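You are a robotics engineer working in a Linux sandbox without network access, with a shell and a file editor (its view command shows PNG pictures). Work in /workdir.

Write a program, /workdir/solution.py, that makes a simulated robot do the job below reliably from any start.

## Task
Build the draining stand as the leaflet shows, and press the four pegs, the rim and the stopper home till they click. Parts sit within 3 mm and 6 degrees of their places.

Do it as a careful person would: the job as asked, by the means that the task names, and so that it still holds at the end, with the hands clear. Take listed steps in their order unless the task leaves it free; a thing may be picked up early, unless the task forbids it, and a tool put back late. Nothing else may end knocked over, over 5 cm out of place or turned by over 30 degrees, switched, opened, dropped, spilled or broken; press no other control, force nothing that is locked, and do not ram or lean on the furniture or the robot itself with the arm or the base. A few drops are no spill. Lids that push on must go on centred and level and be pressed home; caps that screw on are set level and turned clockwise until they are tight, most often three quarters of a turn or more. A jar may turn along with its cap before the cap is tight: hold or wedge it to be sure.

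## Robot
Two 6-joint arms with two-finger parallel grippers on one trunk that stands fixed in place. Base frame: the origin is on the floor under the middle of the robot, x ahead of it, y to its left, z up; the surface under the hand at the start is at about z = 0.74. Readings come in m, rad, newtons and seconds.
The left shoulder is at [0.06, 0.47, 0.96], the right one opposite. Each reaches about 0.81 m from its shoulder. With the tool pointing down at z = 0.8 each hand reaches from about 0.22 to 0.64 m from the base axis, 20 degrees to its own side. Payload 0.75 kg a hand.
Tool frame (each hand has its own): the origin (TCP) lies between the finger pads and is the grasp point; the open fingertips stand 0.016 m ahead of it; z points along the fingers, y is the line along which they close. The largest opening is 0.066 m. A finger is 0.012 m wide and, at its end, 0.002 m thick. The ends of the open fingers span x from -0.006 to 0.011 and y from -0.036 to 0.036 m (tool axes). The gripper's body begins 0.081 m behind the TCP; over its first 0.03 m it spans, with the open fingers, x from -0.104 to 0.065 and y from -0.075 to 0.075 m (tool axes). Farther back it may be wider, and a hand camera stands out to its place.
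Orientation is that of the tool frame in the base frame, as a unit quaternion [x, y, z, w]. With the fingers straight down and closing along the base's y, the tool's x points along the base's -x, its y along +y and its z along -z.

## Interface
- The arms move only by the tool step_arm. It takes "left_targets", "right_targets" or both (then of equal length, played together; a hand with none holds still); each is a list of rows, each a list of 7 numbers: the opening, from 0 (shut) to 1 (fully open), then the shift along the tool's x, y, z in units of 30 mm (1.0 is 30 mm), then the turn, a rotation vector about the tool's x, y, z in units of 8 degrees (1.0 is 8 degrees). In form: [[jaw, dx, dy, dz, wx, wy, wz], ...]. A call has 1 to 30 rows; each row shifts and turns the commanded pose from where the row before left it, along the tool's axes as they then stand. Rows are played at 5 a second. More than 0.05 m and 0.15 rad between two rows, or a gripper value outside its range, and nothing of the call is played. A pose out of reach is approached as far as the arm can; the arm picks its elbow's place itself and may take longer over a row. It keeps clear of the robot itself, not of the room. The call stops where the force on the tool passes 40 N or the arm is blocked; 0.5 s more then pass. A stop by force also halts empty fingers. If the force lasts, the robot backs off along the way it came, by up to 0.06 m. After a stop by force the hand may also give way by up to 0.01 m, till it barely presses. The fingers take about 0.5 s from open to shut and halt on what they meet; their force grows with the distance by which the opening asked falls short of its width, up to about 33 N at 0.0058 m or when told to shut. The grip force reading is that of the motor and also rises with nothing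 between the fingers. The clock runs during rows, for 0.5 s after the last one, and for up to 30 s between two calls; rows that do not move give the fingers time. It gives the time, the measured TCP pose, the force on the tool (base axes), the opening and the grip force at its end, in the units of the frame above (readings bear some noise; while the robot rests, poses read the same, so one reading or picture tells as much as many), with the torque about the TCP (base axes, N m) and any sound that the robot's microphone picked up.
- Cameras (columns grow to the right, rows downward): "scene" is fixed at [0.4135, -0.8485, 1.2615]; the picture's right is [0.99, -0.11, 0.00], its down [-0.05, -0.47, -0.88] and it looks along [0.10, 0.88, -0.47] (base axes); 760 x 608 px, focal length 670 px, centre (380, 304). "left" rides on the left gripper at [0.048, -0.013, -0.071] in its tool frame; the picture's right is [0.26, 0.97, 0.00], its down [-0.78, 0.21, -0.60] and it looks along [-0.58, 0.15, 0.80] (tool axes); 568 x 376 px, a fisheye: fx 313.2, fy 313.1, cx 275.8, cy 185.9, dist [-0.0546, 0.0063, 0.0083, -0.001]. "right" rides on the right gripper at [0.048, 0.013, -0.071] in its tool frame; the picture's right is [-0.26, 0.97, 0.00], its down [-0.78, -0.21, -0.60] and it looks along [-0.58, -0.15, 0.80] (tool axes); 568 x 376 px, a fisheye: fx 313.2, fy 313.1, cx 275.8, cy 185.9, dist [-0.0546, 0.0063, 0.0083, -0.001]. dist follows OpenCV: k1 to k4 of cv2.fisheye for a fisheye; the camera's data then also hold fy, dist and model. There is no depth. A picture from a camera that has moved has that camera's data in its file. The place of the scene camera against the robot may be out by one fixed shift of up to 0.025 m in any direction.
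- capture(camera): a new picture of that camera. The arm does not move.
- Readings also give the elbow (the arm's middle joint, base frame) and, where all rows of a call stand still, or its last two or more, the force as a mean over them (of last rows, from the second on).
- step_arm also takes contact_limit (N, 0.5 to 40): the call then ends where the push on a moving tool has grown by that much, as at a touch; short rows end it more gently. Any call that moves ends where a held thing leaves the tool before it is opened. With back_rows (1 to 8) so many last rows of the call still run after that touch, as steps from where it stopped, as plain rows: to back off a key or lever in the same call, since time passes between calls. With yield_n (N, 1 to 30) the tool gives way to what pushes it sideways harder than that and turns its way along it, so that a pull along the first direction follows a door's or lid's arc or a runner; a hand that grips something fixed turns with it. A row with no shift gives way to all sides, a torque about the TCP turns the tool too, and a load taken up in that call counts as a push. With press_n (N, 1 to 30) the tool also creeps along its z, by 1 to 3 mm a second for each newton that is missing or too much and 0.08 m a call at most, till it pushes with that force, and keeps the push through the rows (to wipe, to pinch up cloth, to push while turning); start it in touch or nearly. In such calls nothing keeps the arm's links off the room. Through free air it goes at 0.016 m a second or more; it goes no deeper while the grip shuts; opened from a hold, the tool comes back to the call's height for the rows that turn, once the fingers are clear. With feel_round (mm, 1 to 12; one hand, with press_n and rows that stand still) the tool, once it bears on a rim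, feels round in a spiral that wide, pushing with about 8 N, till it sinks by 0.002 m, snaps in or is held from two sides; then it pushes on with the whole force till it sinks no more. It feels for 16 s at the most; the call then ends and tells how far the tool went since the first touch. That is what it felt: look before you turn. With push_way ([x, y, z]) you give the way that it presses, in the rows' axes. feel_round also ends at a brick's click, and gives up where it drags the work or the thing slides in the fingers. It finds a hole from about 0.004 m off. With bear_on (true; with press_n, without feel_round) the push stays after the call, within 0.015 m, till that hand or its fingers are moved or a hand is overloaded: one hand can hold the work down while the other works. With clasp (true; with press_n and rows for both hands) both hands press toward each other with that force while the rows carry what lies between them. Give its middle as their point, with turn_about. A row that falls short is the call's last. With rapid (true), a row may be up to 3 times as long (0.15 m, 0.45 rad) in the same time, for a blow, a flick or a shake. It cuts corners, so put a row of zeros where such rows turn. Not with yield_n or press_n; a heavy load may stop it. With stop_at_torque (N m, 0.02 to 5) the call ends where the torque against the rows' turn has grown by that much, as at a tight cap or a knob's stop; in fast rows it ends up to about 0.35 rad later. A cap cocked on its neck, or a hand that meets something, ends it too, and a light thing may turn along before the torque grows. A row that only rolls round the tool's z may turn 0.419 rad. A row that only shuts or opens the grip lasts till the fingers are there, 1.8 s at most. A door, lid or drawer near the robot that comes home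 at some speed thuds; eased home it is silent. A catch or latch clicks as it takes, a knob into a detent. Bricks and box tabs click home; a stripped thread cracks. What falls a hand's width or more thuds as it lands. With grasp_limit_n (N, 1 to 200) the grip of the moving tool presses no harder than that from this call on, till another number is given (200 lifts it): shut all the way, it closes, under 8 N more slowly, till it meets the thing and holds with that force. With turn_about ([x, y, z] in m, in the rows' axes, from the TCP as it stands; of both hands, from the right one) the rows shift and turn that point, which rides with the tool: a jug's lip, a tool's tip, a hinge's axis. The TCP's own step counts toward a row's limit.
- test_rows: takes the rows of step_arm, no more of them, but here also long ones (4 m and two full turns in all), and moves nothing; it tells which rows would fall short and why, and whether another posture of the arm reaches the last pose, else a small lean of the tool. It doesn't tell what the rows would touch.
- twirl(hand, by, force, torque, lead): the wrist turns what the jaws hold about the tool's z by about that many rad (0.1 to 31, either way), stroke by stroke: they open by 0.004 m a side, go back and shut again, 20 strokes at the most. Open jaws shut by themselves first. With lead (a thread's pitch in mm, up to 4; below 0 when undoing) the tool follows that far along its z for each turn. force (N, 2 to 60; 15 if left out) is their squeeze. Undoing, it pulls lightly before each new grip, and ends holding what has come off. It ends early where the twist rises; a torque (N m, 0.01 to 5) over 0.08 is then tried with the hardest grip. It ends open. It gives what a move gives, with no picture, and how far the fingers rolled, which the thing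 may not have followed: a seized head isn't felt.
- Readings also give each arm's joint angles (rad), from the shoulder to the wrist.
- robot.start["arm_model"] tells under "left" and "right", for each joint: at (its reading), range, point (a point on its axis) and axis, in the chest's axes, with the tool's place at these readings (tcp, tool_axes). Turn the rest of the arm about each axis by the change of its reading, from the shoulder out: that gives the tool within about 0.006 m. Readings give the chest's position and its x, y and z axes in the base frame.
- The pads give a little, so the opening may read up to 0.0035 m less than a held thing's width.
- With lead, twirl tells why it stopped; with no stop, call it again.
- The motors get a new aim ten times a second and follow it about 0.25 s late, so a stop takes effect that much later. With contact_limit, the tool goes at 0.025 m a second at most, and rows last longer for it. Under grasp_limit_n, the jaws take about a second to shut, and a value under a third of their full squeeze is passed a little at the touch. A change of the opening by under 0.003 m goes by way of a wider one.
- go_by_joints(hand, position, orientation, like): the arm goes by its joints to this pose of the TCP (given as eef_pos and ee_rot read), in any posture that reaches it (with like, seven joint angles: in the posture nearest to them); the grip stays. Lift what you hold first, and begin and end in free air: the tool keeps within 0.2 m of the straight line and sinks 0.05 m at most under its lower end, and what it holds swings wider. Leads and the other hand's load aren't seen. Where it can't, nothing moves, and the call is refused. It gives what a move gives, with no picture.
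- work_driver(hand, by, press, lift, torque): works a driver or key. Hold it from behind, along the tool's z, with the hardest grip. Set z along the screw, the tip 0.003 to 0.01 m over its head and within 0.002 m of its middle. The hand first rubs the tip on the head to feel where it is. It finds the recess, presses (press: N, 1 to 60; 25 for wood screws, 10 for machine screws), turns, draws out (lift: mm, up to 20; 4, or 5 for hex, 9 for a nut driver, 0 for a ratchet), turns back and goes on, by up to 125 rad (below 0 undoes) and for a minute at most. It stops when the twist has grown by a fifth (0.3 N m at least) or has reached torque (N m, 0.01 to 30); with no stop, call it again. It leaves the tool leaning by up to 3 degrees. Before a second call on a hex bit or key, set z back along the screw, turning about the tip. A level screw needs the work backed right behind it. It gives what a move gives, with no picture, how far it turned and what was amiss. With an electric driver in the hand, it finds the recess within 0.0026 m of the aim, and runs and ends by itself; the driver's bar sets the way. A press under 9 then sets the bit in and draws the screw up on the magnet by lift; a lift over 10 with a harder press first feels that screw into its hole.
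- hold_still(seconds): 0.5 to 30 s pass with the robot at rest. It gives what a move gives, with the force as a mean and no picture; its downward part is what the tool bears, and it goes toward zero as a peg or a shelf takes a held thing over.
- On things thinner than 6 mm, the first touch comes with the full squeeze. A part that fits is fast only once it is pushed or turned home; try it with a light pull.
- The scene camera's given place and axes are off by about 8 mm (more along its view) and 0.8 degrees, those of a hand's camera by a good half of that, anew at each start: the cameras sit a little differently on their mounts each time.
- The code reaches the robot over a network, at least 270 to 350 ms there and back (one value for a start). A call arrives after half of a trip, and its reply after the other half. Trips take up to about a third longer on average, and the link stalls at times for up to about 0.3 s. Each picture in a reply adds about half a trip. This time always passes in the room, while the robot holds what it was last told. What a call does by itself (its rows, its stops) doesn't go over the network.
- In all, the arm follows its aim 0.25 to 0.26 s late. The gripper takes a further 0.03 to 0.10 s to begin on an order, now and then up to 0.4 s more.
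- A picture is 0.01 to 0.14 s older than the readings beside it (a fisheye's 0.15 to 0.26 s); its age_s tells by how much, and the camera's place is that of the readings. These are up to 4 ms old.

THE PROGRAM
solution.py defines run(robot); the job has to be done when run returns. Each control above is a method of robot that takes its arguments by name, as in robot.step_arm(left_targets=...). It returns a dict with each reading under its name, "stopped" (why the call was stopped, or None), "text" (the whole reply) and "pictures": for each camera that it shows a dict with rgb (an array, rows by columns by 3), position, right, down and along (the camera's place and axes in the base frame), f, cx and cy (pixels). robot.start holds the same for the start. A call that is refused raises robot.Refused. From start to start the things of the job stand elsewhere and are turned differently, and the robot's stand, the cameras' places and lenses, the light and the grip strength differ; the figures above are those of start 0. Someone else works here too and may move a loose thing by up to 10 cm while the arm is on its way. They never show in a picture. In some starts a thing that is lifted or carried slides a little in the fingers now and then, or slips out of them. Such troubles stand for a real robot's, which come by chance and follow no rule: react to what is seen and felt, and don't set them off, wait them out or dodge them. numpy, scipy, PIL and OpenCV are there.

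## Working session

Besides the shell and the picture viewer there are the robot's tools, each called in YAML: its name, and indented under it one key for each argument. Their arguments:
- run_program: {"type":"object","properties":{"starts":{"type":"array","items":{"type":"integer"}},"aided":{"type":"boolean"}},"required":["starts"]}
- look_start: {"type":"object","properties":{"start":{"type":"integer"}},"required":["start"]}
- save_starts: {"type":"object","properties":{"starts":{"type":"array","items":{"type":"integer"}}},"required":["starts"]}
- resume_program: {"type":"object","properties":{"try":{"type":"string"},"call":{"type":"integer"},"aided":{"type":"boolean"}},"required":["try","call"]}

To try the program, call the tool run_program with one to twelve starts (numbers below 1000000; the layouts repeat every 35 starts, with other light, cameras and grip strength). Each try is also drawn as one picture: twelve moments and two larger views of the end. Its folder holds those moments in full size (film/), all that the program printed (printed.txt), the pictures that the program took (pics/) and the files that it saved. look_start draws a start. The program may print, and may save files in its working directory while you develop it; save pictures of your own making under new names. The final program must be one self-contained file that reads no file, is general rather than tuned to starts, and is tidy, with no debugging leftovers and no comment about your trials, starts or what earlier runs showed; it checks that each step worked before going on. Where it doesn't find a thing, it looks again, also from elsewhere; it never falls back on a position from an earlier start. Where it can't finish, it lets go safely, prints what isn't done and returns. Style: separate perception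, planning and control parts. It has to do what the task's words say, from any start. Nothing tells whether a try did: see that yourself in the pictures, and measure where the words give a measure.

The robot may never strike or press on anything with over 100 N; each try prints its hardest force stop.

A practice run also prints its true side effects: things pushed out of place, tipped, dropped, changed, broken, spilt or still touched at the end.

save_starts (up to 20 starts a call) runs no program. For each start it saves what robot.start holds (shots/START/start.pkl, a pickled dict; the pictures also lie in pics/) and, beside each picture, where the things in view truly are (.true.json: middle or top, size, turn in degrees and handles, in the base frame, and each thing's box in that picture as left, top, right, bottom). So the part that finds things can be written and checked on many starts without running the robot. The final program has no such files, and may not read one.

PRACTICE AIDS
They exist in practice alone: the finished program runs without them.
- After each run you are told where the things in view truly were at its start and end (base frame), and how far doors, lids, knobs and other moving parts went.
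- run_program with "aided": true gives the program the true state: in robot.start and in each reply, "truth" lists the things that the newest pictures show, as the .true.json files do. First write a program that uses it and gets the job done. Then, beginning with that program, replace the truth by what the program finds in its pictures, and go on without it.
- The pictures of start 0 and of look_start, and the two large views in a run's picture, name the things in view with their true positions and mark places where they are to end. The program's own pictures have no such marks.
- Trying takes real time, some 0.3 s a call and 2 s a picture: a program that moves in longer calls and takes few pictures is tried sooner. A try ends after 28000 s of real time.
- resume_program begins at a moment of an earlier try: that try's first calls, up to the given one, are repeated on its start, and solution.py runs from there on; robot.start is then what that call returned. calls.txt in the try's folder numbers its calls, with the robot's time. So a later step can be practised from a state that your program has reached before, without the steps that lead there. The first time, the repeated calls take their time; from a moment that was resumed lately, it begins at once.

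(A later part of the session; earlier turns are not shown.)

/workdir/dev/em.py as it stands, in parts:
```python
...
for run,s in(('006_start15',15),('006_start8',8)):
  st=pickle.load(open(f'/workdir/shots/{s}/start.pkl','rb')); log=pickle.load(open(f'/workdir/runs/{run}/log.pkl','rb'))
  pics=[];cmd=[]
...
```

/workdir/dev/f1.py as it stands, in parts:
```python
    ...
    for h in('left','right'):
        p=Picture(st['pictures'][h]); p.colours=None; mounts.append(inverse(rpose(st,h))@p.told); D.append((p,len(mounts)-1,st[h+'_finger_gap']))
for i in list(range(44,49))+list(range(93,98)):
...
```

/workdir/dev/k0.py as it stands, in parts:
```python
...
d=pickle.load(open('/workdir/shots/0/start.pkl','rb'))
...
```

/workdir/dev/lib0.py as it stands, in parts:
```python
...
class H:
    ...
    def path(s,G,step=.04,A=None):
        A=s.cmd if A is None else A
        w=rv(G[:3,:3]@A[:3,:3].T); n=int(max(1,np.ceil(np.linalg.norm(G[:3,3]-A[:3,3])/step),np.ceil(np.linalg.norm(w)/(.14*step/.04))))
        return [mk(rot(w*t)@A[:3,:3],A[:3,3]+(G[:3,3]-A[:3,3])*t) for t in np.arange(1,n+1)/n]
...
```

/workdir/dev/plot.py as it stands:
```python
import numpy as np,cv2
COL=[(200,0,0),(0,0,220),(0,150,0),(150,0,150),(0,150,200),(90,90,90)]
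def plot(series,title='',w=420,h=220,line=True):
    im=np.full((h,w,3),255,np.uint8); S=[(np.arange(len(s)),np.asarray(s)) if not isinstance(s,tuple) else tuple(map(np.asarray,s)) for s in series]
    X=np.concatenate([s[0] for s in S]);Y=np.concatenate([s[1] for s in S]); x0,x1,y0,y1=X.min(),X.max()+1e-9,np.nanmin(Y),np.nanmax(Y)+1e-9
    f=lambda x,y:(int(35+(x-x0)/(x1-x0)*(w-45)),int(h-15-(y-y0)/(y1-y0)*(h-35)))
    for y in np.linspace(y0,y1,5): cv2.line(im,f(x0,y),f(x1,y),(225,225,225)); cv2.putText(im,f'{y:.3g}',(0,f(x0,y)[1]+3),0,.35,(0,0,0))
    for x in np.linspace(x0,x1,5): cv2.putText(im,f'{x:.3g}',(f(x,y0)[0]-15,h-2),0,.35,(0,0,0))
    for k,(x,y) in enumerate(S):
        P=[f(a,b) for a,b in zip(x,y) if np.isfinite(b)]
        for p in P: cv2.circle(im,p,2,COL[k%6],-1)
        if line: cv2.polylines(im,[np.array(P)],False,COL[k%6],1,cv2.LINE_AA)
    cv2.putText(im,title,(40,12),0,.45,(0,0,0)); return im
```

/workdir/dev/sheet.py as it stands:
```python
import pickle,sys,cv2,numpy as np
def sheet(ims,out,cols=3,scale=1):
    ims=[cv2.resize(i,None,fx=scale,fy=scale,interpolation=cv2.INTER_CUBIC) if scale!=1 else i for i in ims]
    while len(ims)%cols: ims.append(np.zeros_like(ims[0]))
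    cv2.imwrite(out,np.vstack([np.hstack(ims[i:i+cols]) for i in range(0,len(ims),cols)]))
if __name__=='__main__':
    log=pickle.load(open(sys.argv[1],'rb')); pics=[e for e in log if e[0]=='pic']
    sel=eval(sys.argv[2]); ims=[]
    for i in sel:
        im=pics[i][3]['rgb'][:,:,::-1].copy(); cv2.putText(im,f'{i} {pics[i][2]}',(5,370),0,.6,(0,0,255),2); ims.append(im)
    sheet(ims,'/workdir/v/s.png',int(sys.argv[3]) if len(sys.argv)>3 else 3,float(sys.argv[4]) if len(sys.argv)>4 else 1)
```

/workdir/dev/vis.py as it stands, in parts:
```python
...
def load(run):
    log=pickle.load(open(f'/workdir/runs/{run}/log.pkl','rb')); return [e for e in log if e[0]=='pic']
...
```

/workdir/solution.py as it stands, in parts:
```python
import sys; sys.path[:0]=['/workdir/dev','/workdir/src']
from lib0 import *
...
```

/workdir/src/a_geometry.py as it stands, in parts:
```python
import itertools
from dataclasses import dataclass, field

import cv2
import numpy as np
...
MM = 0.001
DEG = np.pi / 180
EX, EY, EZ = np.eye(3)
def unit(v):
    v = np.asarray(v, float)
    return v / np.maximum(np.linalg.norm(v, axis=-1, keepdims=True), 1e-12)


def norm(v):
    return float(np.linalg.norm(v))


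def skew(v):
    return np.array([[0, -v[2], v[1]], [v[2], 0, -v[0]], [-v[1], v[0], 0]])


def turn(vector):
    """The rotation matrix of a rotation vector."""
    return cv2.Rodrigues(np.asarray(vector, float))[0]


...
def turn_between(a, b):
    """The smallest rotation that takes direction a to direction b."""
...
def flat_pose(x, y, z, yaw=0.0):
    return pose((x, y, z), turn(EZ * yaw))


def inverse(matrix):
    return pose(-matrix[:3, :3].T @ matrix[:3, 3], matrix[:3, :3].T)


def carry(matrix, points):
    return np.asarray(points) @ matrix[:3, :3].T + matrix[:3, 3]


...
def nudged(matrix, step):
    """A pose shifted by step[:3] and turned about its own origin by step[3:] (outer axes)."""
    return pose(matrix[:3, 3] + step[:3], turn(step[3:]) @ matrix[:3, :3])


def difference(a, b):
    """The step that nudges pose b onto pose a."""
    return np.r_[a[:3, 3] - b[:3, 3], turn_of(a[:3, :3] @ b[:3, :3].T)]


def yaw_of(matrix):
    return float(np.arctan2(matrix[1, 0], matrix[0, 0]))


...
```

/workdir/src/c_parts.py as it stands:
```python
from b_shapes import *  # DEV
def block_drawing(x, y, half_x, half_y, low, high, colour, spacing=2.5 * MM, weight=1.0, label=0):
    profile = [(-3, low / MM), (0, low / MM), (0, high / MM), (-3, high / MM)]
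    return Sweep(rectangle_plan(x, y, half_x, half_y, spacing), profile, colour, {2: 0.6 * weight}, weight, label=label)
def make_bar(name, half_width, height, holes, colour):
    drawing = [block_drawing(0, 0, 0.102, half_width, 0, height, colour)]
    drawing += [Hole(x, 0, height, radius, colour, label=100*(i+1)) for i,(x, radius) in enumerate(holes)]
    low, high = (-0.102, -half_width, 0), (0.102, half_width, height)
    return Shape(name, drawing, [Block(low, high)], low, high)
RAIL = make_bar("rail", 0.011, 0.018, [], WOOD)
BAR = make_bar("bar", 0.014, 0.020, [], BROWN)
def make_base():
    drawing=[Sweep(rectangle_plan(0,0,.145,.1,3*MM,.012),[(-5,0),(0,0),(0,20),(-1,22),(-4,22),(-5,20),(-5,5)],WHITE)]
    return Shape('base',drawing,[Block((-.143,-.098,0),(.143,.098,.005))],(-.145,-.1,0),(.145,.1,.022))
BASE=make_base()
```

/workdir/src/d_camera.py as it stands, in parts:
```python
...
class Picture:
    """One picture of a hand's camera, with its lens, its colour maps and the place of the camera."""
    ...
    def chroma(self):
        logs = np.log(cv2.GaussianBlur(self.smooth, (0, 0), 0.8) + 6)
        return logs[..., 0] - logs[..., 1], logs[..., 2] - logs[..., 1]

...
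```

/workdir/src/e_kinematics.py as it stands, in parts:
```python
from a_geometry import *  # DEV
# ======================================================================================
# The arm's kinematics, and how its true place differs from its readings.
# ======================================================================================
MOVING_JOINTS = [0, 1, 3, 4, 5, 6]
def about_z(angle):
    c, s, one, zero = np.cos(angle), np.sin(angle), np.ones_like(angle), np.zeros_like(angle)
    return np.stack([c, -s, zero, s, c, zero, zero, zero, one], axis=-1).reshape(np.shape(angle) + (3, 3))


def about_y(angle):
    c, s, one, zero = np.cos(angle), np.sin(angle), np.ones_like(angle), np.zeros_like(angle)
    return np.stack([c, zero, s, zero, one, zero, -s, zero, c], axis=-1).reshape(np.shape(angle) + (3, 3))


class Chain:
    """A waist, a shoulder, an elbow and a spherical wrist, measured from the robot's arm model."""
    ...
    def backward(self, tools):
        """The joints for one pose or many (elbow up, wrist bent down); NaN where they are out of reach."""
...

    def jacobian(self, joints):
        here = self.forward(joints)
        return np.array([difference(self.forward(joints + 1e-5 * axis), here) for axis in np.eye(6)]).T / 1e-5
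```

View /workdir/v/s.png

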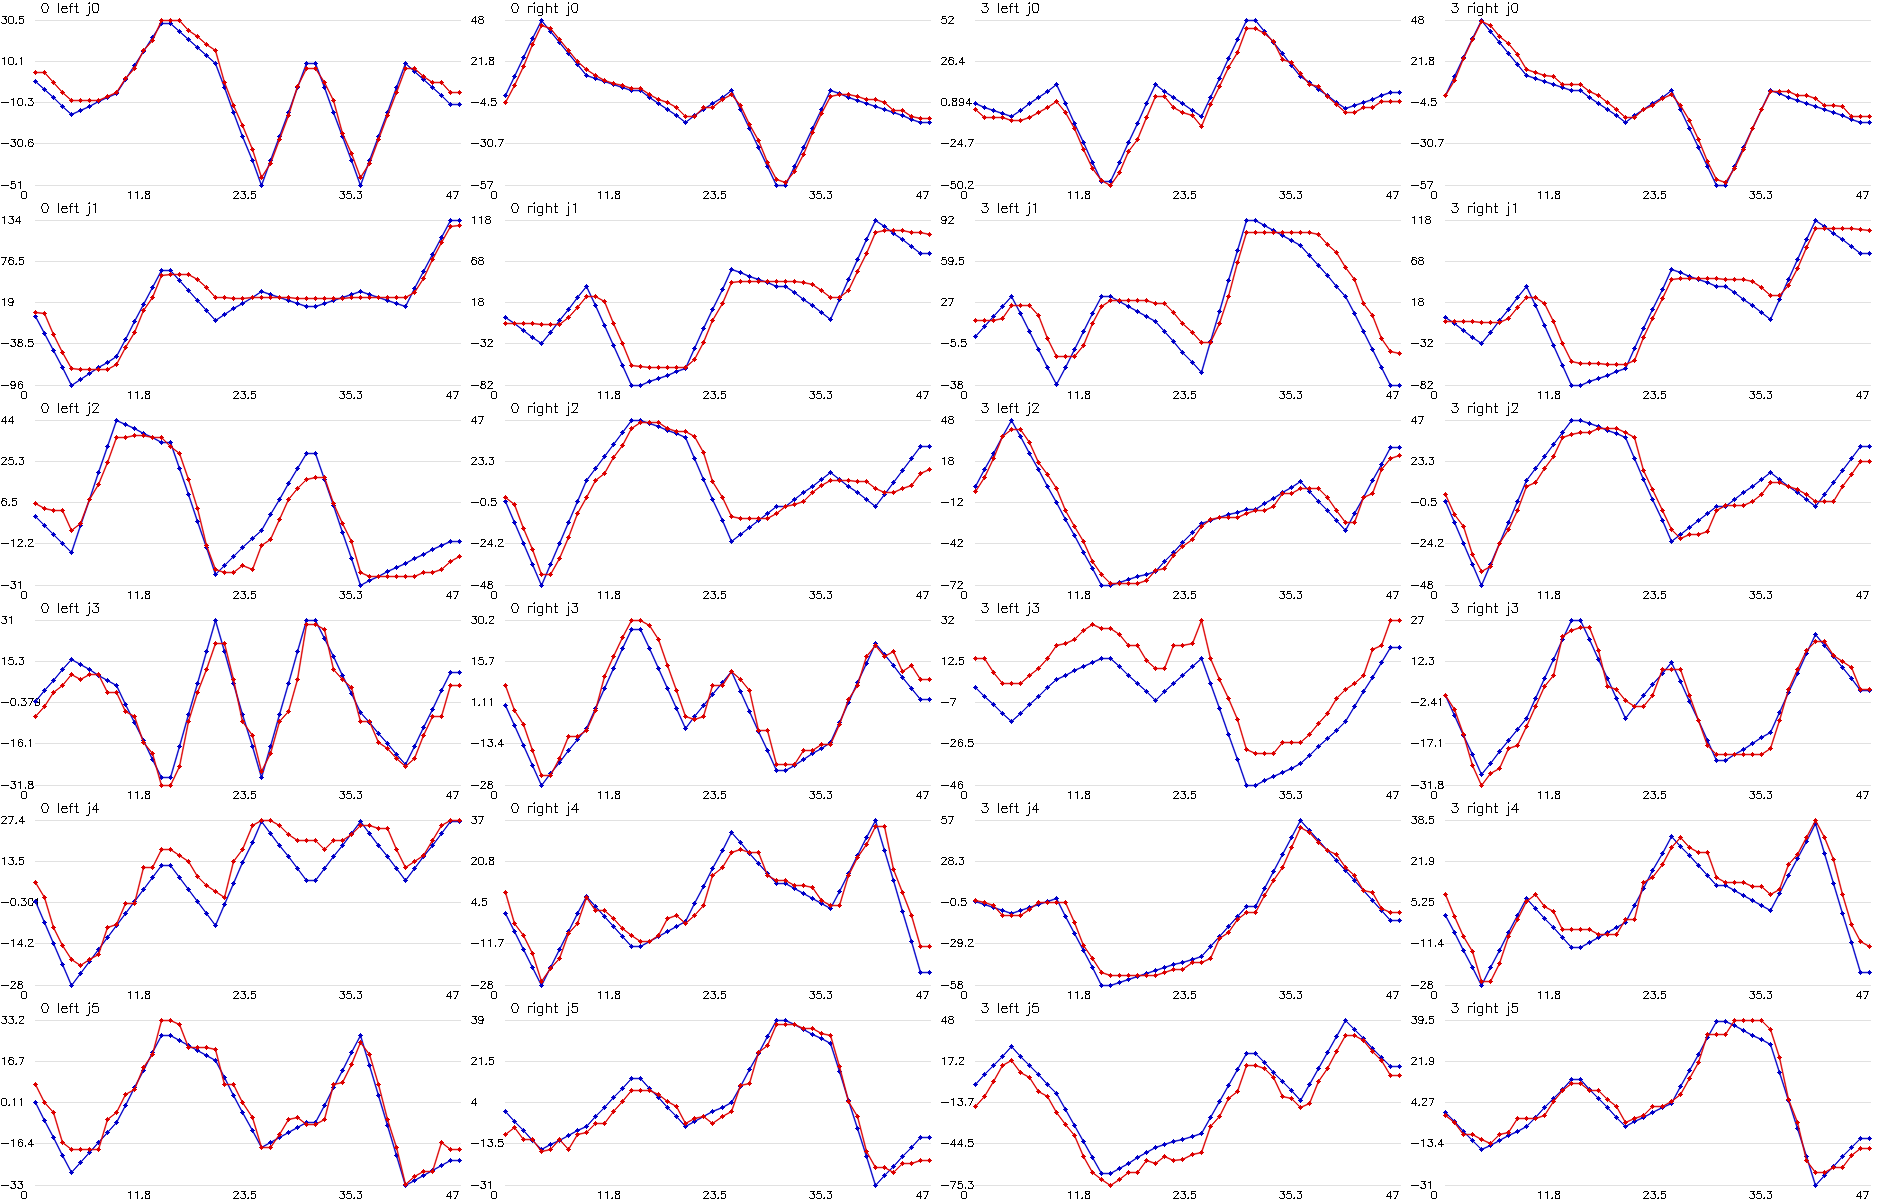

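```bash
cd /workdir/dev && cat > fr3.py <<'E'
from vis import *
from e_kinematics import *
np.set_printoptions(precision=1)
s,h,k=0,'right',0
st=pickle.load(open(f'/workdir/shots/{s}/start.pkl','rb')); log=pickle.load(open(f'/workdir/runs/008_start{s}/log.pkl','rb'))
C=Chain(st['arm_model'][h],np.array(st['chest position'])); i=[n for n,e in enumerate(log) if e[0]=='mark' and e[1:]==(h,k)][0]
E=log[i+1:i+49]; qc=np.array([C.backward(e[2]) for e in E]); q=np.array([np.array(e[3][h+'_joint angles'])[MOVING_JOINTS] for e in E])
for n in range(1,34): print(E[n][0][0],((qc[n]-qc[n-1])*1e3).round().astype(int),((q[n]-q[n-1])*1e3).round().astype(int),((qc[n]-q[n])*1e3).round().astype(int),(np.array(E[n][3][h+'_eef_pos'])-E[n][2][:3,3])*1e3,E[n][3][h+'_mean force'],round(E[n][3]['time_s']-E[n-1][3]['time_s'],1))
Q=np.array([np.array(e[3][h+'_joint angles'])[MOVING_JOINTS] for e in log if e[0]=='move' and e[1]==h])
for j in range(6):
    st_=np.linspace(.00105,.004,6000); a=np.abs(np.exp(2j*np.pi*Q[:,j,None]/st_).mean(0)); print(j,st_[a.argmax()]*1e3,a.max())
E
python3 fr3.py
```

```text
m [ 12  -8 -12  -7  -7  -4] [ 11   0  -4  -9 -12   3] [  6  -1 -10  -5  -3   3] [-0.  -4.5 -4.3] [-4.81, -6.79, -2.76] 1.4
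m [ 12  -8 -12  -7  -7  -4] [ 12   0 -14  -5  -5  -5] [ 6 -9 -8 -7 -5  4] [-0.5 -3.8 -7.9] [-2.95, -4.62, -2.88] 1.5
m [ 12  -8 -12  -7  -7  -4] [ 14   0 -12  -9  -7   0] [  4 -17  -8  -5  -5   0] [ -0.4  -3.7 -11.8] [-2.3, -3.49, -4.7] 1.4
m [ 12  -8 -12  -7  -7  -4] [ 12  -2 -14  -9 -11  -5] [  4 -23  -6  -3  -1   1] [  0.   -2.1 -14.5] [-0.29, -1.71, -5.72] 1.5
m [-7 14 12  4  7  2] [-2  0  0  0  5  1] [-1 -9  6  1  1  2] [ 0.4  2.2 -2.4] [1.26, 2.96, -0.48] 1.4
m [-7 14 12  4  7  2] [-7  0  9  6  4  4] [-1  5  9 -1  4  0] [1.1 3.5 5.8] [2.31, 4.38, 3.19] 1.5
m [-7 14 12  4  7  2] [-7  9 12  8 10 -4] [-1 10  9 -5  1  6] [0.2 3.  7.3] [-0.2, 0.13, 2.91] 1.4
m [-7 14 12  4  7  2] [-7 12 14  0  4  6] [-1 12  7 -1  4  2] [0.9 3.1 7.8] [0.94, 1.87, 3.93] 1.5
m [-7 14 12  4  7  2] [-5 14  9  2 10  1] [-3 12 10  1  1  3] [1.3 3.8 8.9] [0.71, 1.69, 4.07] 1.5
m [ -2 -24   7   7  -4   4] [-4  0 10  7 -5  4] [ -1 -12   7   1   2   3] [ 0.4  2.  -4.3] [5.48, 9.02, 1.77] 1.4
m [ -2 -24   7   7  -4   4] [-3 -7  4 12  0  0] [  0 -29  10  -4  -2   7] [  0.2   1.9 -11.3] [8.44, 12.77, -1.63] 1.5
m [ -2 -24   7   7  -4   4] [ -2 -26   9   7  -3   5] [  0 -27   8  -4  -3   6] [ -0.    1.4 -10.6] [9.06, 13.37, 0.12] 1.4
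m [ -2 -24   7   7  -4   4] [ -1 -25   7   7  -4   4] [ -1 -26   8  -4  -3   6] [  0.2   1.5 -10.2] [9.09, 13.48, -0.29] 1.5
m [ -2 -24   7   7  -4   4] [ -2 -26  10   6  -3   5] [ -1 -24   5  -3  -4   5] [ -0.6   1.3 -10.4] [9.09, 13.22, 0.5] 1.4
h [0 0 0 0 0 0] [ 0 -2  3  0 -2  0] [ -1 -22   2  -3  -2   5] [ -0.9   0.6 -10.2] [8.03, 11.82, -0.08] 3.9
m [-4  4 -2 -7  2 -4] [-4 -1  0 -2  0  0] [ -1 -17   0  -8   0   1] [-2.1  1.7 -9. ] [5.92, 9.35, -0.45] 1.4
m [-4  4 -2 -7  2 -4] [-3  0  0 -5  2 -2] [ -2 -13  -2 -10   0  -1] [-2.4  1.2 -7.5] [-0.29, 0.63, -4.18] 1.5
m [-4  4 -2 -7  2 -4] [-2  0 -3 -9  7 -3] [-4 -9 -1 -8 -5 -2] [-3.1  0.7 -5.6] [-3.95, -4.63, -4.71] 1.5
m [-4  4 -2 -7  2 -4] [-3  0 -2 -9  1 -2] [-5 -5 -1 -6 -4 -4] [-2.8  0.9 -3.3] [-5.34, -6.25, -4.4] 1.4
m [-4  4 -2 -7  2 -4] [-6  0  0 -9 -3 -7] [-3 -1 -3 -4  1 -1] [-2.4  1.2 -1.5] [-1.39, -0.61, -0.65] 1.5
m [  4  24 -12   4   7   2] [ 0 10 -3 -1  3  2] [  1  13 -12   1   5  -1] [-1.3 -1.5  2.4] [-7.33, -10.54, -2.07] 1.4
m [  4  24 -12   4   7   2] [ 6 21 -9  1  4  1] [ -1  16 -15   4   8   0] [-1.6 -2.   3.2] [-7.9, -11.67, -2.25] 1.5
m [  4  24 -12   4   7   2] [  0  26 -17  11  12  -3] [  3  14 -10  -3   3   5] [-0.6 -2.   3.5] [-8.32, -11.33, -2.19] 1.4
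m [  4  24 -12   4   7   2] [ 5 21 -9  0  3  3] [  2  17 -13   1   7   4] [-0.5 -2.7  4.1] [-8.17, -11.81, -2.04] 1.5
m [  4  24 -12   4   7   2] [  3  25 -11   5   6   2] [  3  16 -14   0   8   4] [-0.6 -2.5  3.1] [-8.36, -11.9, -1.68] 1.4
m [-12  -4   4  -7  -4   7] [-7  1 -1 -3  1 11] [-2 11 -9 -4  3  0] [-2.7 -0.1  2.2] [-5.13, -5.35, 0.32] 1.5
m [-12  -4   4  -7  -4   7] [-12   0   0  -4  -1   1] [-2  7 -5 -7  0  6] [-1.9  0.4  1.3] [-1.24, -0.54, 1.01] 1.5
m [-12  -4   4  -7  -4   7] [-10   0   0 -14   0  13] [-4  3 -1  0 -4  0] [-1.5  1.   0.9] [-0.51, 0.41, 1.08] 1.4
m [-12  -4   4  -7  -4   7] [-14   0   0   0  -9   3] [-2 -1  3 -7  1  4] [-1.3  2.3 -0.4] [4.8, 6.75, 2.68] 1.5
m [-12  -4   4  -7  -4   7] [-11   0   3 -12  -2   9] [-3 -5  4 -2 -1  2] [-1.   1.7 -2.3] [6.33, 8.55, 1.81] 1.4
h [0 0 0 0 0 0] [-2  0  4  0  0  0] [-1 -5  0 -2 -1  2] [-1.1  0.9 -2.6] [5.21, 6.93, 1.3] 3.9
m [12 -8  4  2 -2 -2] [ 7  0  1  0 -2  0] [  4 -13   3   0  -1   0] [ 1.1 -1.3 -5.7] [6.11, 6.59, -0.28] 1.4
m [12 -8  4  2 -2 -2] [11 -1  2  5  0 -2] [  5 -20   5  -3  -3   0] [ 1.2 -1.7 -9.1] [9.54, 11.3, 0.19] 1.5
0 1.7453325554259043 0.5022188846192975
1 1.7458243040506753 0.5578311532560704
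2 2.340348391398566 0.54065999162842
3 2.34231538589765 0.6151976336417243
4 1.7443490581763628 0.5552364723767653
5 1.7453325554259043 0.5319778520431523
```

```bash
cd /workdir/dev && cat > z1.py <<'E'
from vis import *
P=load('007_start15'); ims=[]
for i,x,y,r in((7,290,100,65),(6,298,135,65),(9,252,110,90),(21,72,95,50),(22,247,105,72),(23,220,105,72),(15,248,68,45),(16,280,148,45),(19,250,90,90),(20,188,100,100),(10,280,300,76),(23,250,235,60)):
    im=P[i][3]['rgb'][max(0,y-r):y+r,max(0,x-r):x+r,::-1]; im=(255*(im/255.)**(.45 if i in(15,16) else .8)).astype(np.uint8); ims.append(cv2.resize(im,(420,420),interpolation=cv2.INTER_CUBIC))
sheet(ims,'/workdir/v/s.png',4)
E
python3 z1.py
```

```text
(no output)
```

View /workdir/v/s.png

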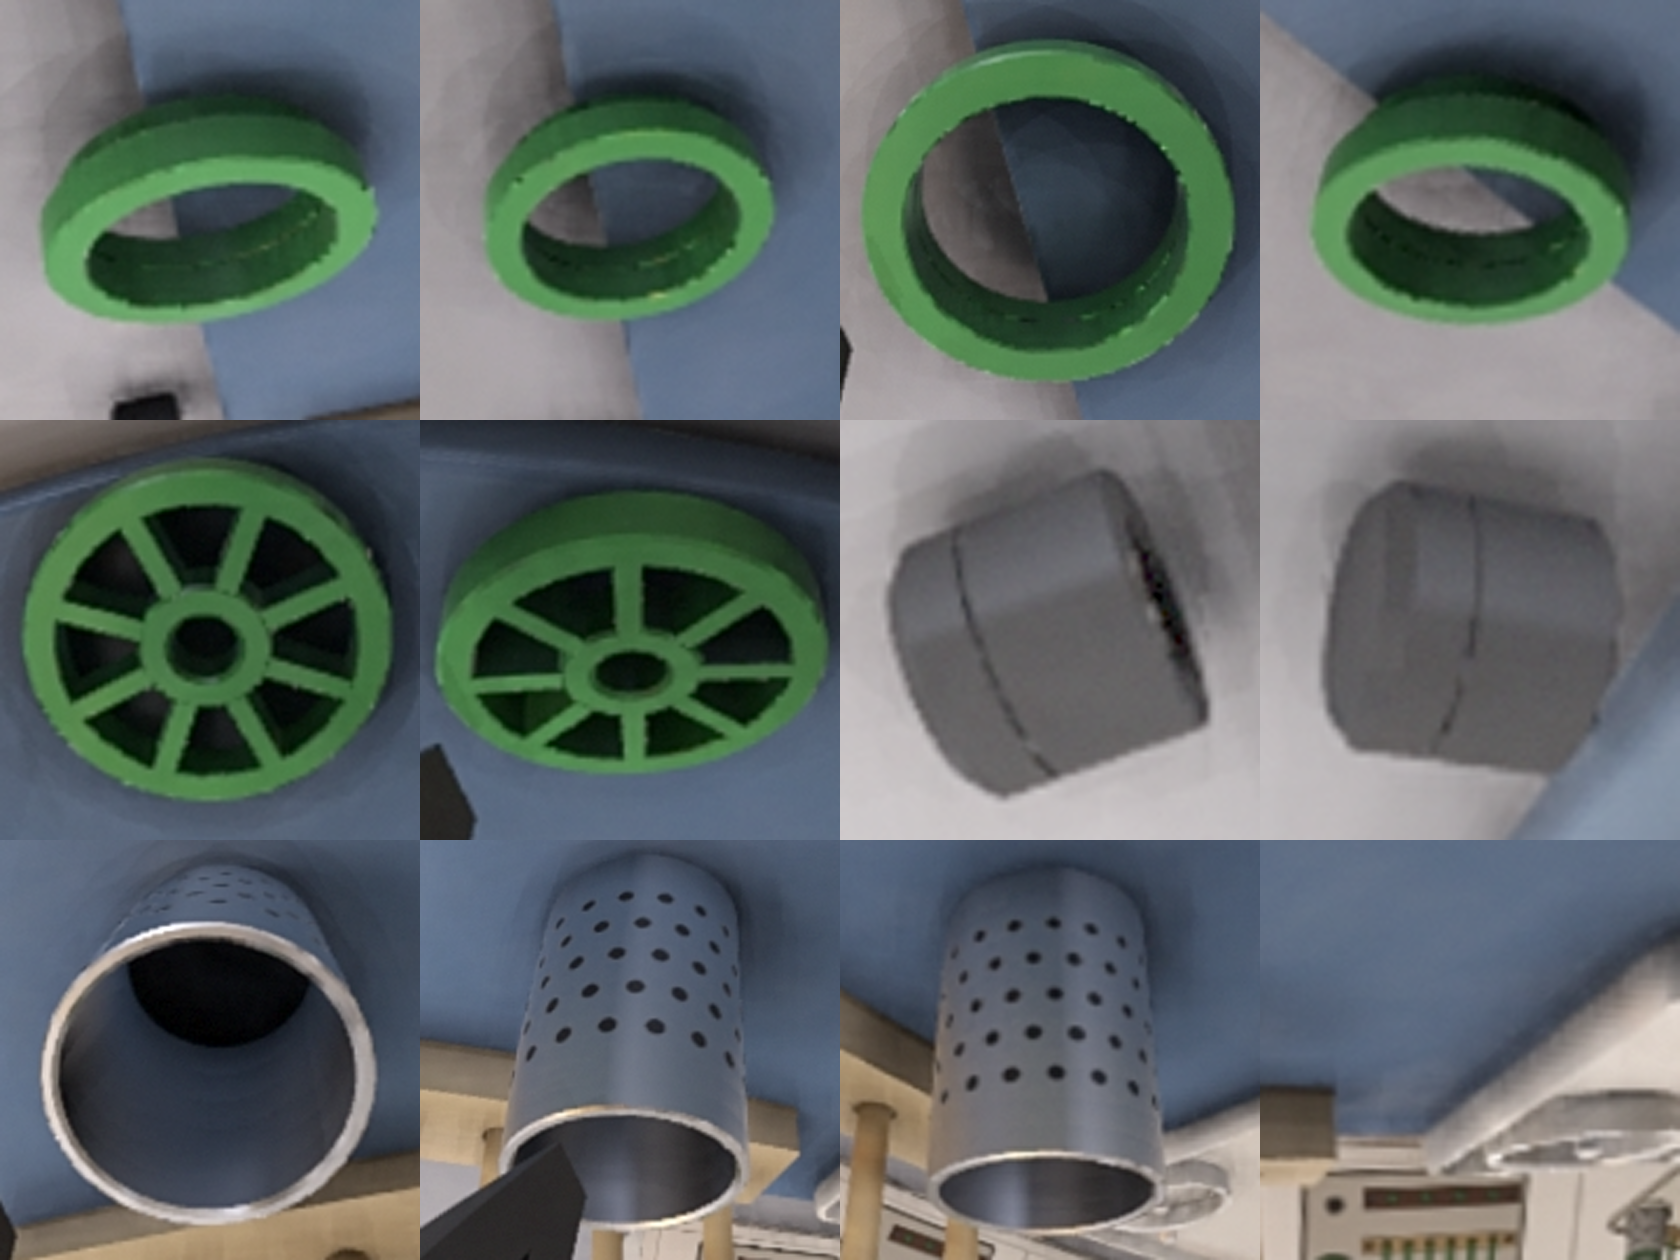

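```bash
cd /workdir/dev && cat > col.py <<'E'
from vis import *
from plot import plot
pts=[]
for s in range(35):
    st=pickle.load(open(f'/workdir/shots/{s}/start.pkl','rb'))
    for h in('left','right'):
        p=Picture(st['pictures'][h]); r,b=p.chroma(); v=p.smooth.max(2); m=v>60
        g=cv2.GaussianBlur(np.hypot(*np.gradient(np.log(v+5))),(0,0),2)<.01; m&=g
        Hh=cv2.GaussianBlur(np.histogram2d(r[m],b[m],100,[[-1,1],[-1,1]])[0],(0,0),1); pk=(Hh==cv2.dilate(Hh,np.ones((5,5))))&(Hh>15)
        for i,j in zip(*np.nonzero(pk)):
            k=m&(np.abs(r-(i*.02-.99))<.02)&(np.abs(b-(j*.02-.99))<.02); pts.append((i*.02-.99,j*.02-.99,*p.rgb[k].mean(0)))
im=np.full((900,900,3),255,np.uint8)
for t in np.arange(-.8,.9,.2):
    u=int((t+1)*450); cv2.line(im,(u,0),(u,900),(220,220,220)); cv2.line(im,(0,u),(900,u),(220,220,220)); cv2.putText(im,f'r{t:.1f}',(u,12),0,.4,(0,0,0)); cv2.putText(im,f'b{t:.1f}',(0,u),0,.4,(0,0,0))
rng=np.random.default_rng(0)
for r,b,R,G,B in pts:
    if np.isfinite(R): cv2.circle(im,(int((r+1)*450+rng.normal(0,2)),int((b+1)*450+rng.normal(0,2))),4,(int(B),int(G),int(R)),-1)
cv2.imwrite('/workdir/v/s.png',im)
E
python3 col.py 2>/dev/null
```

```text
(no output)
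```

View /workdir/v/s.png

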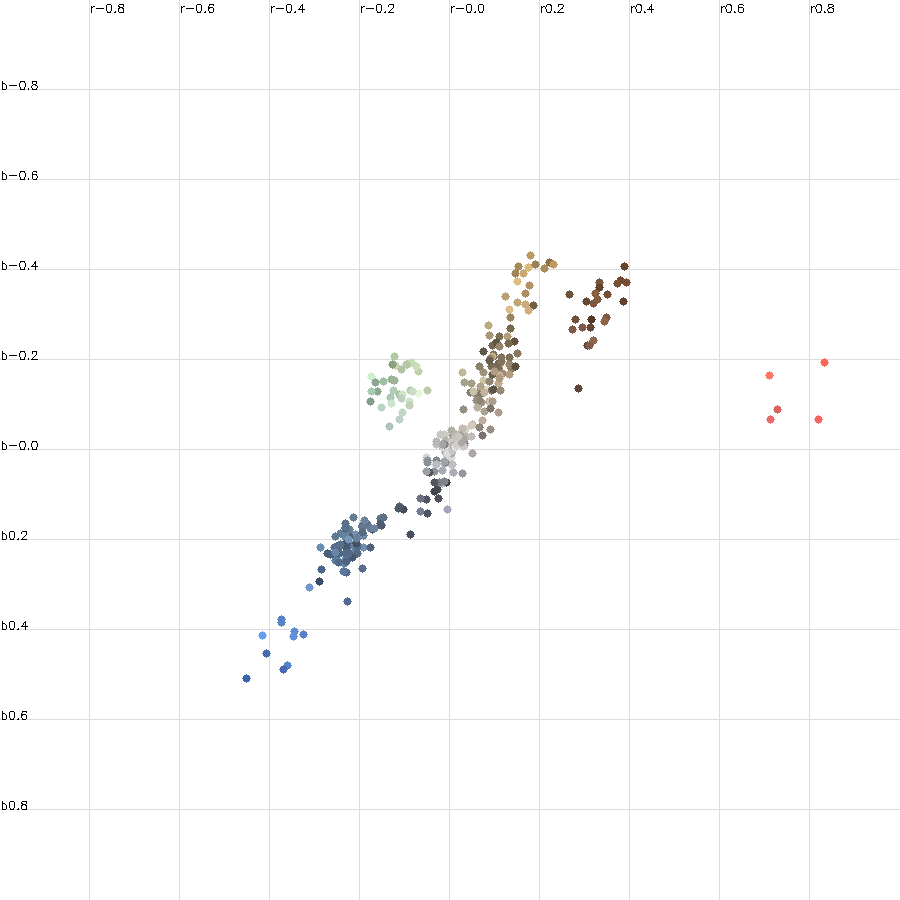

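```bash
cd /workdir && mkdir -p old && cp -r src old/src0 && cp -r dev old/dev0 && rm src/*.py dev/g?.py dev/ba.py dev/em.py dev/fr*.py dev/geo.py dev/k0.py dev/f?.py dev/z1.py dev/col.py && cp old/src0/a_geometry.py src/ && python3 - <<'E'
s=open('/workdir/src/a_geometry.py').read()
s=s.replace("import itertools\nfrom dataclasses import dataclass, field\n","import itertools\nfrom dataclasses import dataclass\nfrom functools import cached_property\n")
s=s.replace('''def yaw_of''','''def lever(origin, point):
    """Turns a step taken about one origin into the same motion taken about another point."""
    matrix = np.eye(6)
    matrix[:3, 3:] = -skew(point - origin)
    return matrix


def in_axes(rotation):
    """Turns a step given in some axes into the outer axes."""
    return np.kron(np.eye(2), rotation)


def scatter(shift, angle):
    """The covariance of a step from its standard deviations along and about the axes."""
    return np.diag(np.r_[np.broadcast_to(shift, 3), np.broadcast_to(angle, 3)] ** 2)


def ramp(value, low, high):
    return np.clip((value - low) / (high - low), 0, 1)


def yaw_of''')
open('/workdir/src/a_geometry.py','w').write(s)
E
cat > src/b_shapes.py <<'E'
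from a_geometry import *  # DEV
# ======================================================================================
# Shapes: the edges that a thing shows to a camera, and the room that it takes up.
# Their constructors take millimetres.
# ======================================================================================

GREEN, WOOD, BROWN, WHITE, BLACK, BLUE, STEEL = range(7)

# An outline parts a colour from any other, a crease a bright face from a darker one,
# a spot is the crease round one of the sleeve's perforations, and a seam is any change of shade.
OUTLINE, CREASE, SPOT, SEAM = range(4)


@dataclass
class Edges:
    """Samples of edges: place, tangent and the way to the side that has the colour (or is brighter)."""
    point: np.ndarray
    tangent: np.ndarray
    inward: np.ndarray
    colour: np.ndarray
    kind: np.ndarray
    weight: np.ndarray

    @staticmethod
    def of(point, tangent, inward, colour, kind, weight=1.0):
        n = len(point)
        return Edges(point, np.broadcast_to(tangent, (n, 3)), np.broadcast_to(inward, (n, 3)),
                     np.full(n, colour), np.full(n, kind), np.full(n, weight))

    @staticmethod
    def join(pieces):
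        return Edges(*(np.concatenate(column) for column in zip(*(vars(p).values() for p in pieces))))

    def __getitem__(self, chosen):
        return Edges(*(column[chosen] for column in vars(self).values()))

    def __len__(self):
        return len(self.point)


def circle(count, x=0, y=0):
    """A round plan for a sweep: points and their outward normals."""
    angle = (np.arange(count) + 0.5) * 2 * np.pi / count
    return np.tile([x * MM, y * MM, 0.0], (count, 1)), np.c_[np.cos(angle), np.sin(angle), np.zeros(count)]


def rectangle(half_x, half_y, spacing, radius=0.0, x=0, y=0):
    """A plan for a sweep: points round a rectangle with rounded corners and their outward normals."""
    points, normals = [], []
    for quarter in range(4):
        spin = turn(EZ * quarter * np.pi / 2)
        a, b = (half_x, half_y) if quarter % 2 == 0 else (half_y, half_x)
        count = max(5, int(2 * (b - radius) / spacing))
        side = [(a, t, 0) for t in ((np.arange(count) + 0.5) / count * 2 - 1) * (b - radius)]
        out = [EX] * count
        steps = int(np.ceil(2 * radius / spacing))
        for angle in (np.arange(steps) + 0.5) / max(steps, 1) * np.pi / 2:
            out.append((np.cos(angle), np.sin(angle), 0))
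            side.append((a - radius + radius * out[-1][0], b - radius + radius * out[-1][1], 0))
        points.append(np.array(side) @ spin.T)
        normals.append(np.array(out) @ spin.T)
    return (np.vstack(points) + (x, y, 0)) * MM, np.vstack(normals)


class Sweep:
    """A profile of (outward offset, height) corners, counter-clockwise, swept round a plan.

    Corners named in creases show even between two faces, the flatter one being the brighter.
    The outline is of the given kind and weight.
    """

    def __init__(self, plan, profile, colour, creases=None, outline=(OUTLINE, 1.0)):
        self.centre, self.outward = plan
        self.profile = np.array(profile, float) * MM
        self.colour, self.creases, self.outline = colour, creases or {}, outline
        self.tangent = np.cross(EZ, self.outward)
        self.rings = self.centre + self.profile[:, 0, None, None] * self.outward + self.profile[:, 1, None, None] * EZ
        step = unit(np.diff(self.profile, axis=0))
        self.along = step[:, 0, None, None] * self.outward + step[:, 1, None, None] * EZ
        self.normals = step[:, 1, None, None] * self.outward - step[:, 0, None, None] * EZ
        self.convex = step[:-1, 0] * step[1:, 1] - step[:-1, 1] * step[1:, 0] > 0
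        self.brighter_after = np.abs(step[1:, 0]) > np.abs(step[:-1, 0])
        self.round = bool(np.ptp(self.centre, axis=0).max() < 1e-9)

    def edges(self, eye):
        facing = np.sum(unit(eye - self.rings[:-1]) * self.normals, axis=2)
        pieces = []
        for k in np.flatnonzero(self.convex) + 1:
            ring, before, after = self.rings[k], facing[k - 1], facing[k]
            border = (before > 0) != (after > 0)
            if k in self.creases:
                shown = (before > 0.12) & (after > 0.12)
                if not self.outline or self.outline[0] == SEAM:
                    shown = (after if self.brighter_after[k - 1] else before) > 0.12
                    border &= ~shown
                bright = self.along[k] if self.brighter_after[k - 1] else -self.along[k - 1]
                pieces.append(Edges.of(ring[shown], self.tangent[shown], bright[shown], self.colour, CREASE, self.creases[k]))
            if self.outline:
                inward = -(self.normals[k - 1] + self.normals[k])
                pieces.append(Edges.of(ring[border], self.tangent[border], inward[border], self.colour, *self.outline))
        return pieces + (self.flanks(eye) if self.round and self.outline else [])

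    def flanks(self, eye):
        """The straight outlines of the outer walls of a round thing."""
        offset = eye - self.centre[0]
        bearing, distance = np.arctan2(offset[1], offset[0]), max(norm(offset[:2]), 1e-9)
        pieces = []
        for (r0, z0), (r1, z1) in zip(self.profile[:-1], self.profile[1:]):
            if z1 - z0 < 2.5 * MM:
                continue
            cosine = (r0 + (r1 - r0) * (offset[2] - z0) / (z1 - z0)) / distance
            if abs(cosine) > 0.98:
                continue
            count = max(2, int((z1 - z0) / (2 * MM)))
            t = ((np.arange(count) + 0.5) / count)[:, None]
            for side in (1, -1):
                out = turn(EZ * (bearing + side * np.arccos(cosine)))[:, 0]
                low, high = self.centre[0] + r0 * out + z0 * EZ, self.centre[0] + r1 * out + z1 * EZ
                pieces.append(Edges.of(low + t * (high - low), unit(high - low), -out, self.colour, *self.outline))
        return pieces


class Holes:
    """The mouths of dark holes, given by their middles, their axes and their radii."""

    def __init__(self, centres, axes, radii, colour, kind=CREASE, weight=1.0, count=14):
        centres = np.array(centres, float)
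        axes, radii = np.broadcast_to(axes, centres.shape), np.broadcast_to(radii, len(centres))
        outward = np.array([circle(count)[1] @ turn_between(EZ, axis).T for axis in axes])
        self.axis = np.repeat(axes, count, axis=0)
        ring = (centres[:, None] + radii[:, None, None] * outward).reshape(-1, 3) * MM
        outward = outward.reshape(-1, 3)
        self.all = Edges.of(ring, np.cross(self.axis, outward), outward, colour, kind, weight)

    def edges(self, eye):
        return [self.all[np.sum(unit(eye - self.all.point) * self.axis, axis=1) > 0.35]]


class Wire:
    """A round wire along a line of points."""

    def __init__(self, line, radius, colour):
        self.line, self.radius, self.colour = line * MM, radius * MM, colour
        self.tangent = unit(np.gradient(line, axis=0))

    def edges(self, eye):
        across = np.cross(self.tangent, unit(eye - self.line))
        clear = np.linalg.norm(across, axis=1) > 0.2
        across = unit(across[clear])
        return [Edges.of(self.line[clear] + side * self.radius * across, self.tangent[clear], -side * across,
                         self.colour, OUTLINE) for side in (1, -1)]


class Block:
    """A solid box with its faces along the axes."""

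    def __init__(self, half_x, half_y, low, high, x=0, y=0):
        self.low, self.high = np.array([x - half_x, y - half_y, low]) * MM, np.array([x + half_x, y + half_y, high]) * MM

    def cuts(self, eye, points, grown):
        """Which of the lines from the eye to the points pass through the solid."""
        way = points - eye
        way = np.where(np.abs(way) < 1e-9, 1e-9, way)
        a, b = (self.low - grown - eye) / way, (self.high + grown - eye) / way
        return np.maximum(np.minimum(a, b).max(axis=1), 0) < np.minimum(np.maximum(a, b).min(axis=1), 1)

    def distance(self, points):
        beyond = np.maximum(self.low - points, points - self.high)
        return np.linalg.norm(np.maximum(beyond, 0), axis=-1) + np.minimum(beyond.max(axis=-1), 0)


class Tube:
    """A solid tube, or with no bore a rod, along z."""

    def __init__(self, bore, radius, low, high, x=0, y=0):
        self.centre, self.bore, self.radius = np.array([x, y]) * MM, bore * MM, radius * MM
        self.low, self.high = np.array([x - radius, y - radius, low]) * MM, np.array([x + radius, y + radius, high]) * MM

    def cuts(self, eye, points, grown):
        way = points - eye
        rise = np.where(np.abs(way[:, 2]) < 1e-9, 1e-9, way[:, 2])
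        a, b = (self.low[2] - grown - eye[2]) / rise, (self.high[2] + grown - eye[2]) / rise
        first, last = np.maximum(np.minimum(a, b), 0), np.minimum(np.maximum(a, b), 1)
        start, flat = eye[:2] - self.centre, way[:, :2]
        nearest = np.clip(-(flat @ start) / np.maximum(np.sum(flat ** 2, axis=1), 1e-12), first, last)
        off = [np.linalg.norm(start + t[:, None] * flat, axis=1) for t in (nearest, first, last)]
        return (first < last) & (off[0] < self.radius + grown) & (np.maximum(off[1], off[2]) > self.bore - grown)

    def distance(self, points):
        off = np.linalg.norm(points[..., :2] - self.centre, axis=-1)
        across = np.maximum(off - self.radius, self.bore - off) if self.bore else off - self.radius
        along = np.maximum(self.low[2] - points[..., 2], points[..., 2] - self.high[2])
        return np.hypot(np.maximum(across, 0), np.maximum(along, 0)) + np.minimum(np.maximum(across, along), 0)


class Beads:
    """A row of solid balls."""

    def __init__(self, centres, radius):
        self.centres, self.radius = centres * MM, radius * MM
        self.low, self.high = self.centres.min(axis=0) - self.radius, self.centres.max(axis=0) + self.radius

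    def cuts(self, eye, points, grown):
        way, to_balls = points - eye, self.centres - eye
        length2 = np.sum(way ** 2, axis=1)[:, None]
        dots = way @ to_balls.T
        t = np.clip(dots / length2, 0, 1)
        gap2 = np.sum(to_balls ** 2, axis=1) - 2 * t * dots + t * t * length2
        return gap2.min(axis=1) < (self.radius + grown) ** 2

    def distance(self, points):
        gap2 = np.sum(points ** 2, axis=-1)[..., None] - 2 * points @ self.centres.T + np.sum(self.centres ** 2, axis=1)
        return np.sqrt(np.maximum(gap2.min(axis=-1), 0)) - self.radius


class Shape:
    """A thing in its own frame: the origin is in the middle of its foot, z is up."""

    def __init__(self, drawing, solids):
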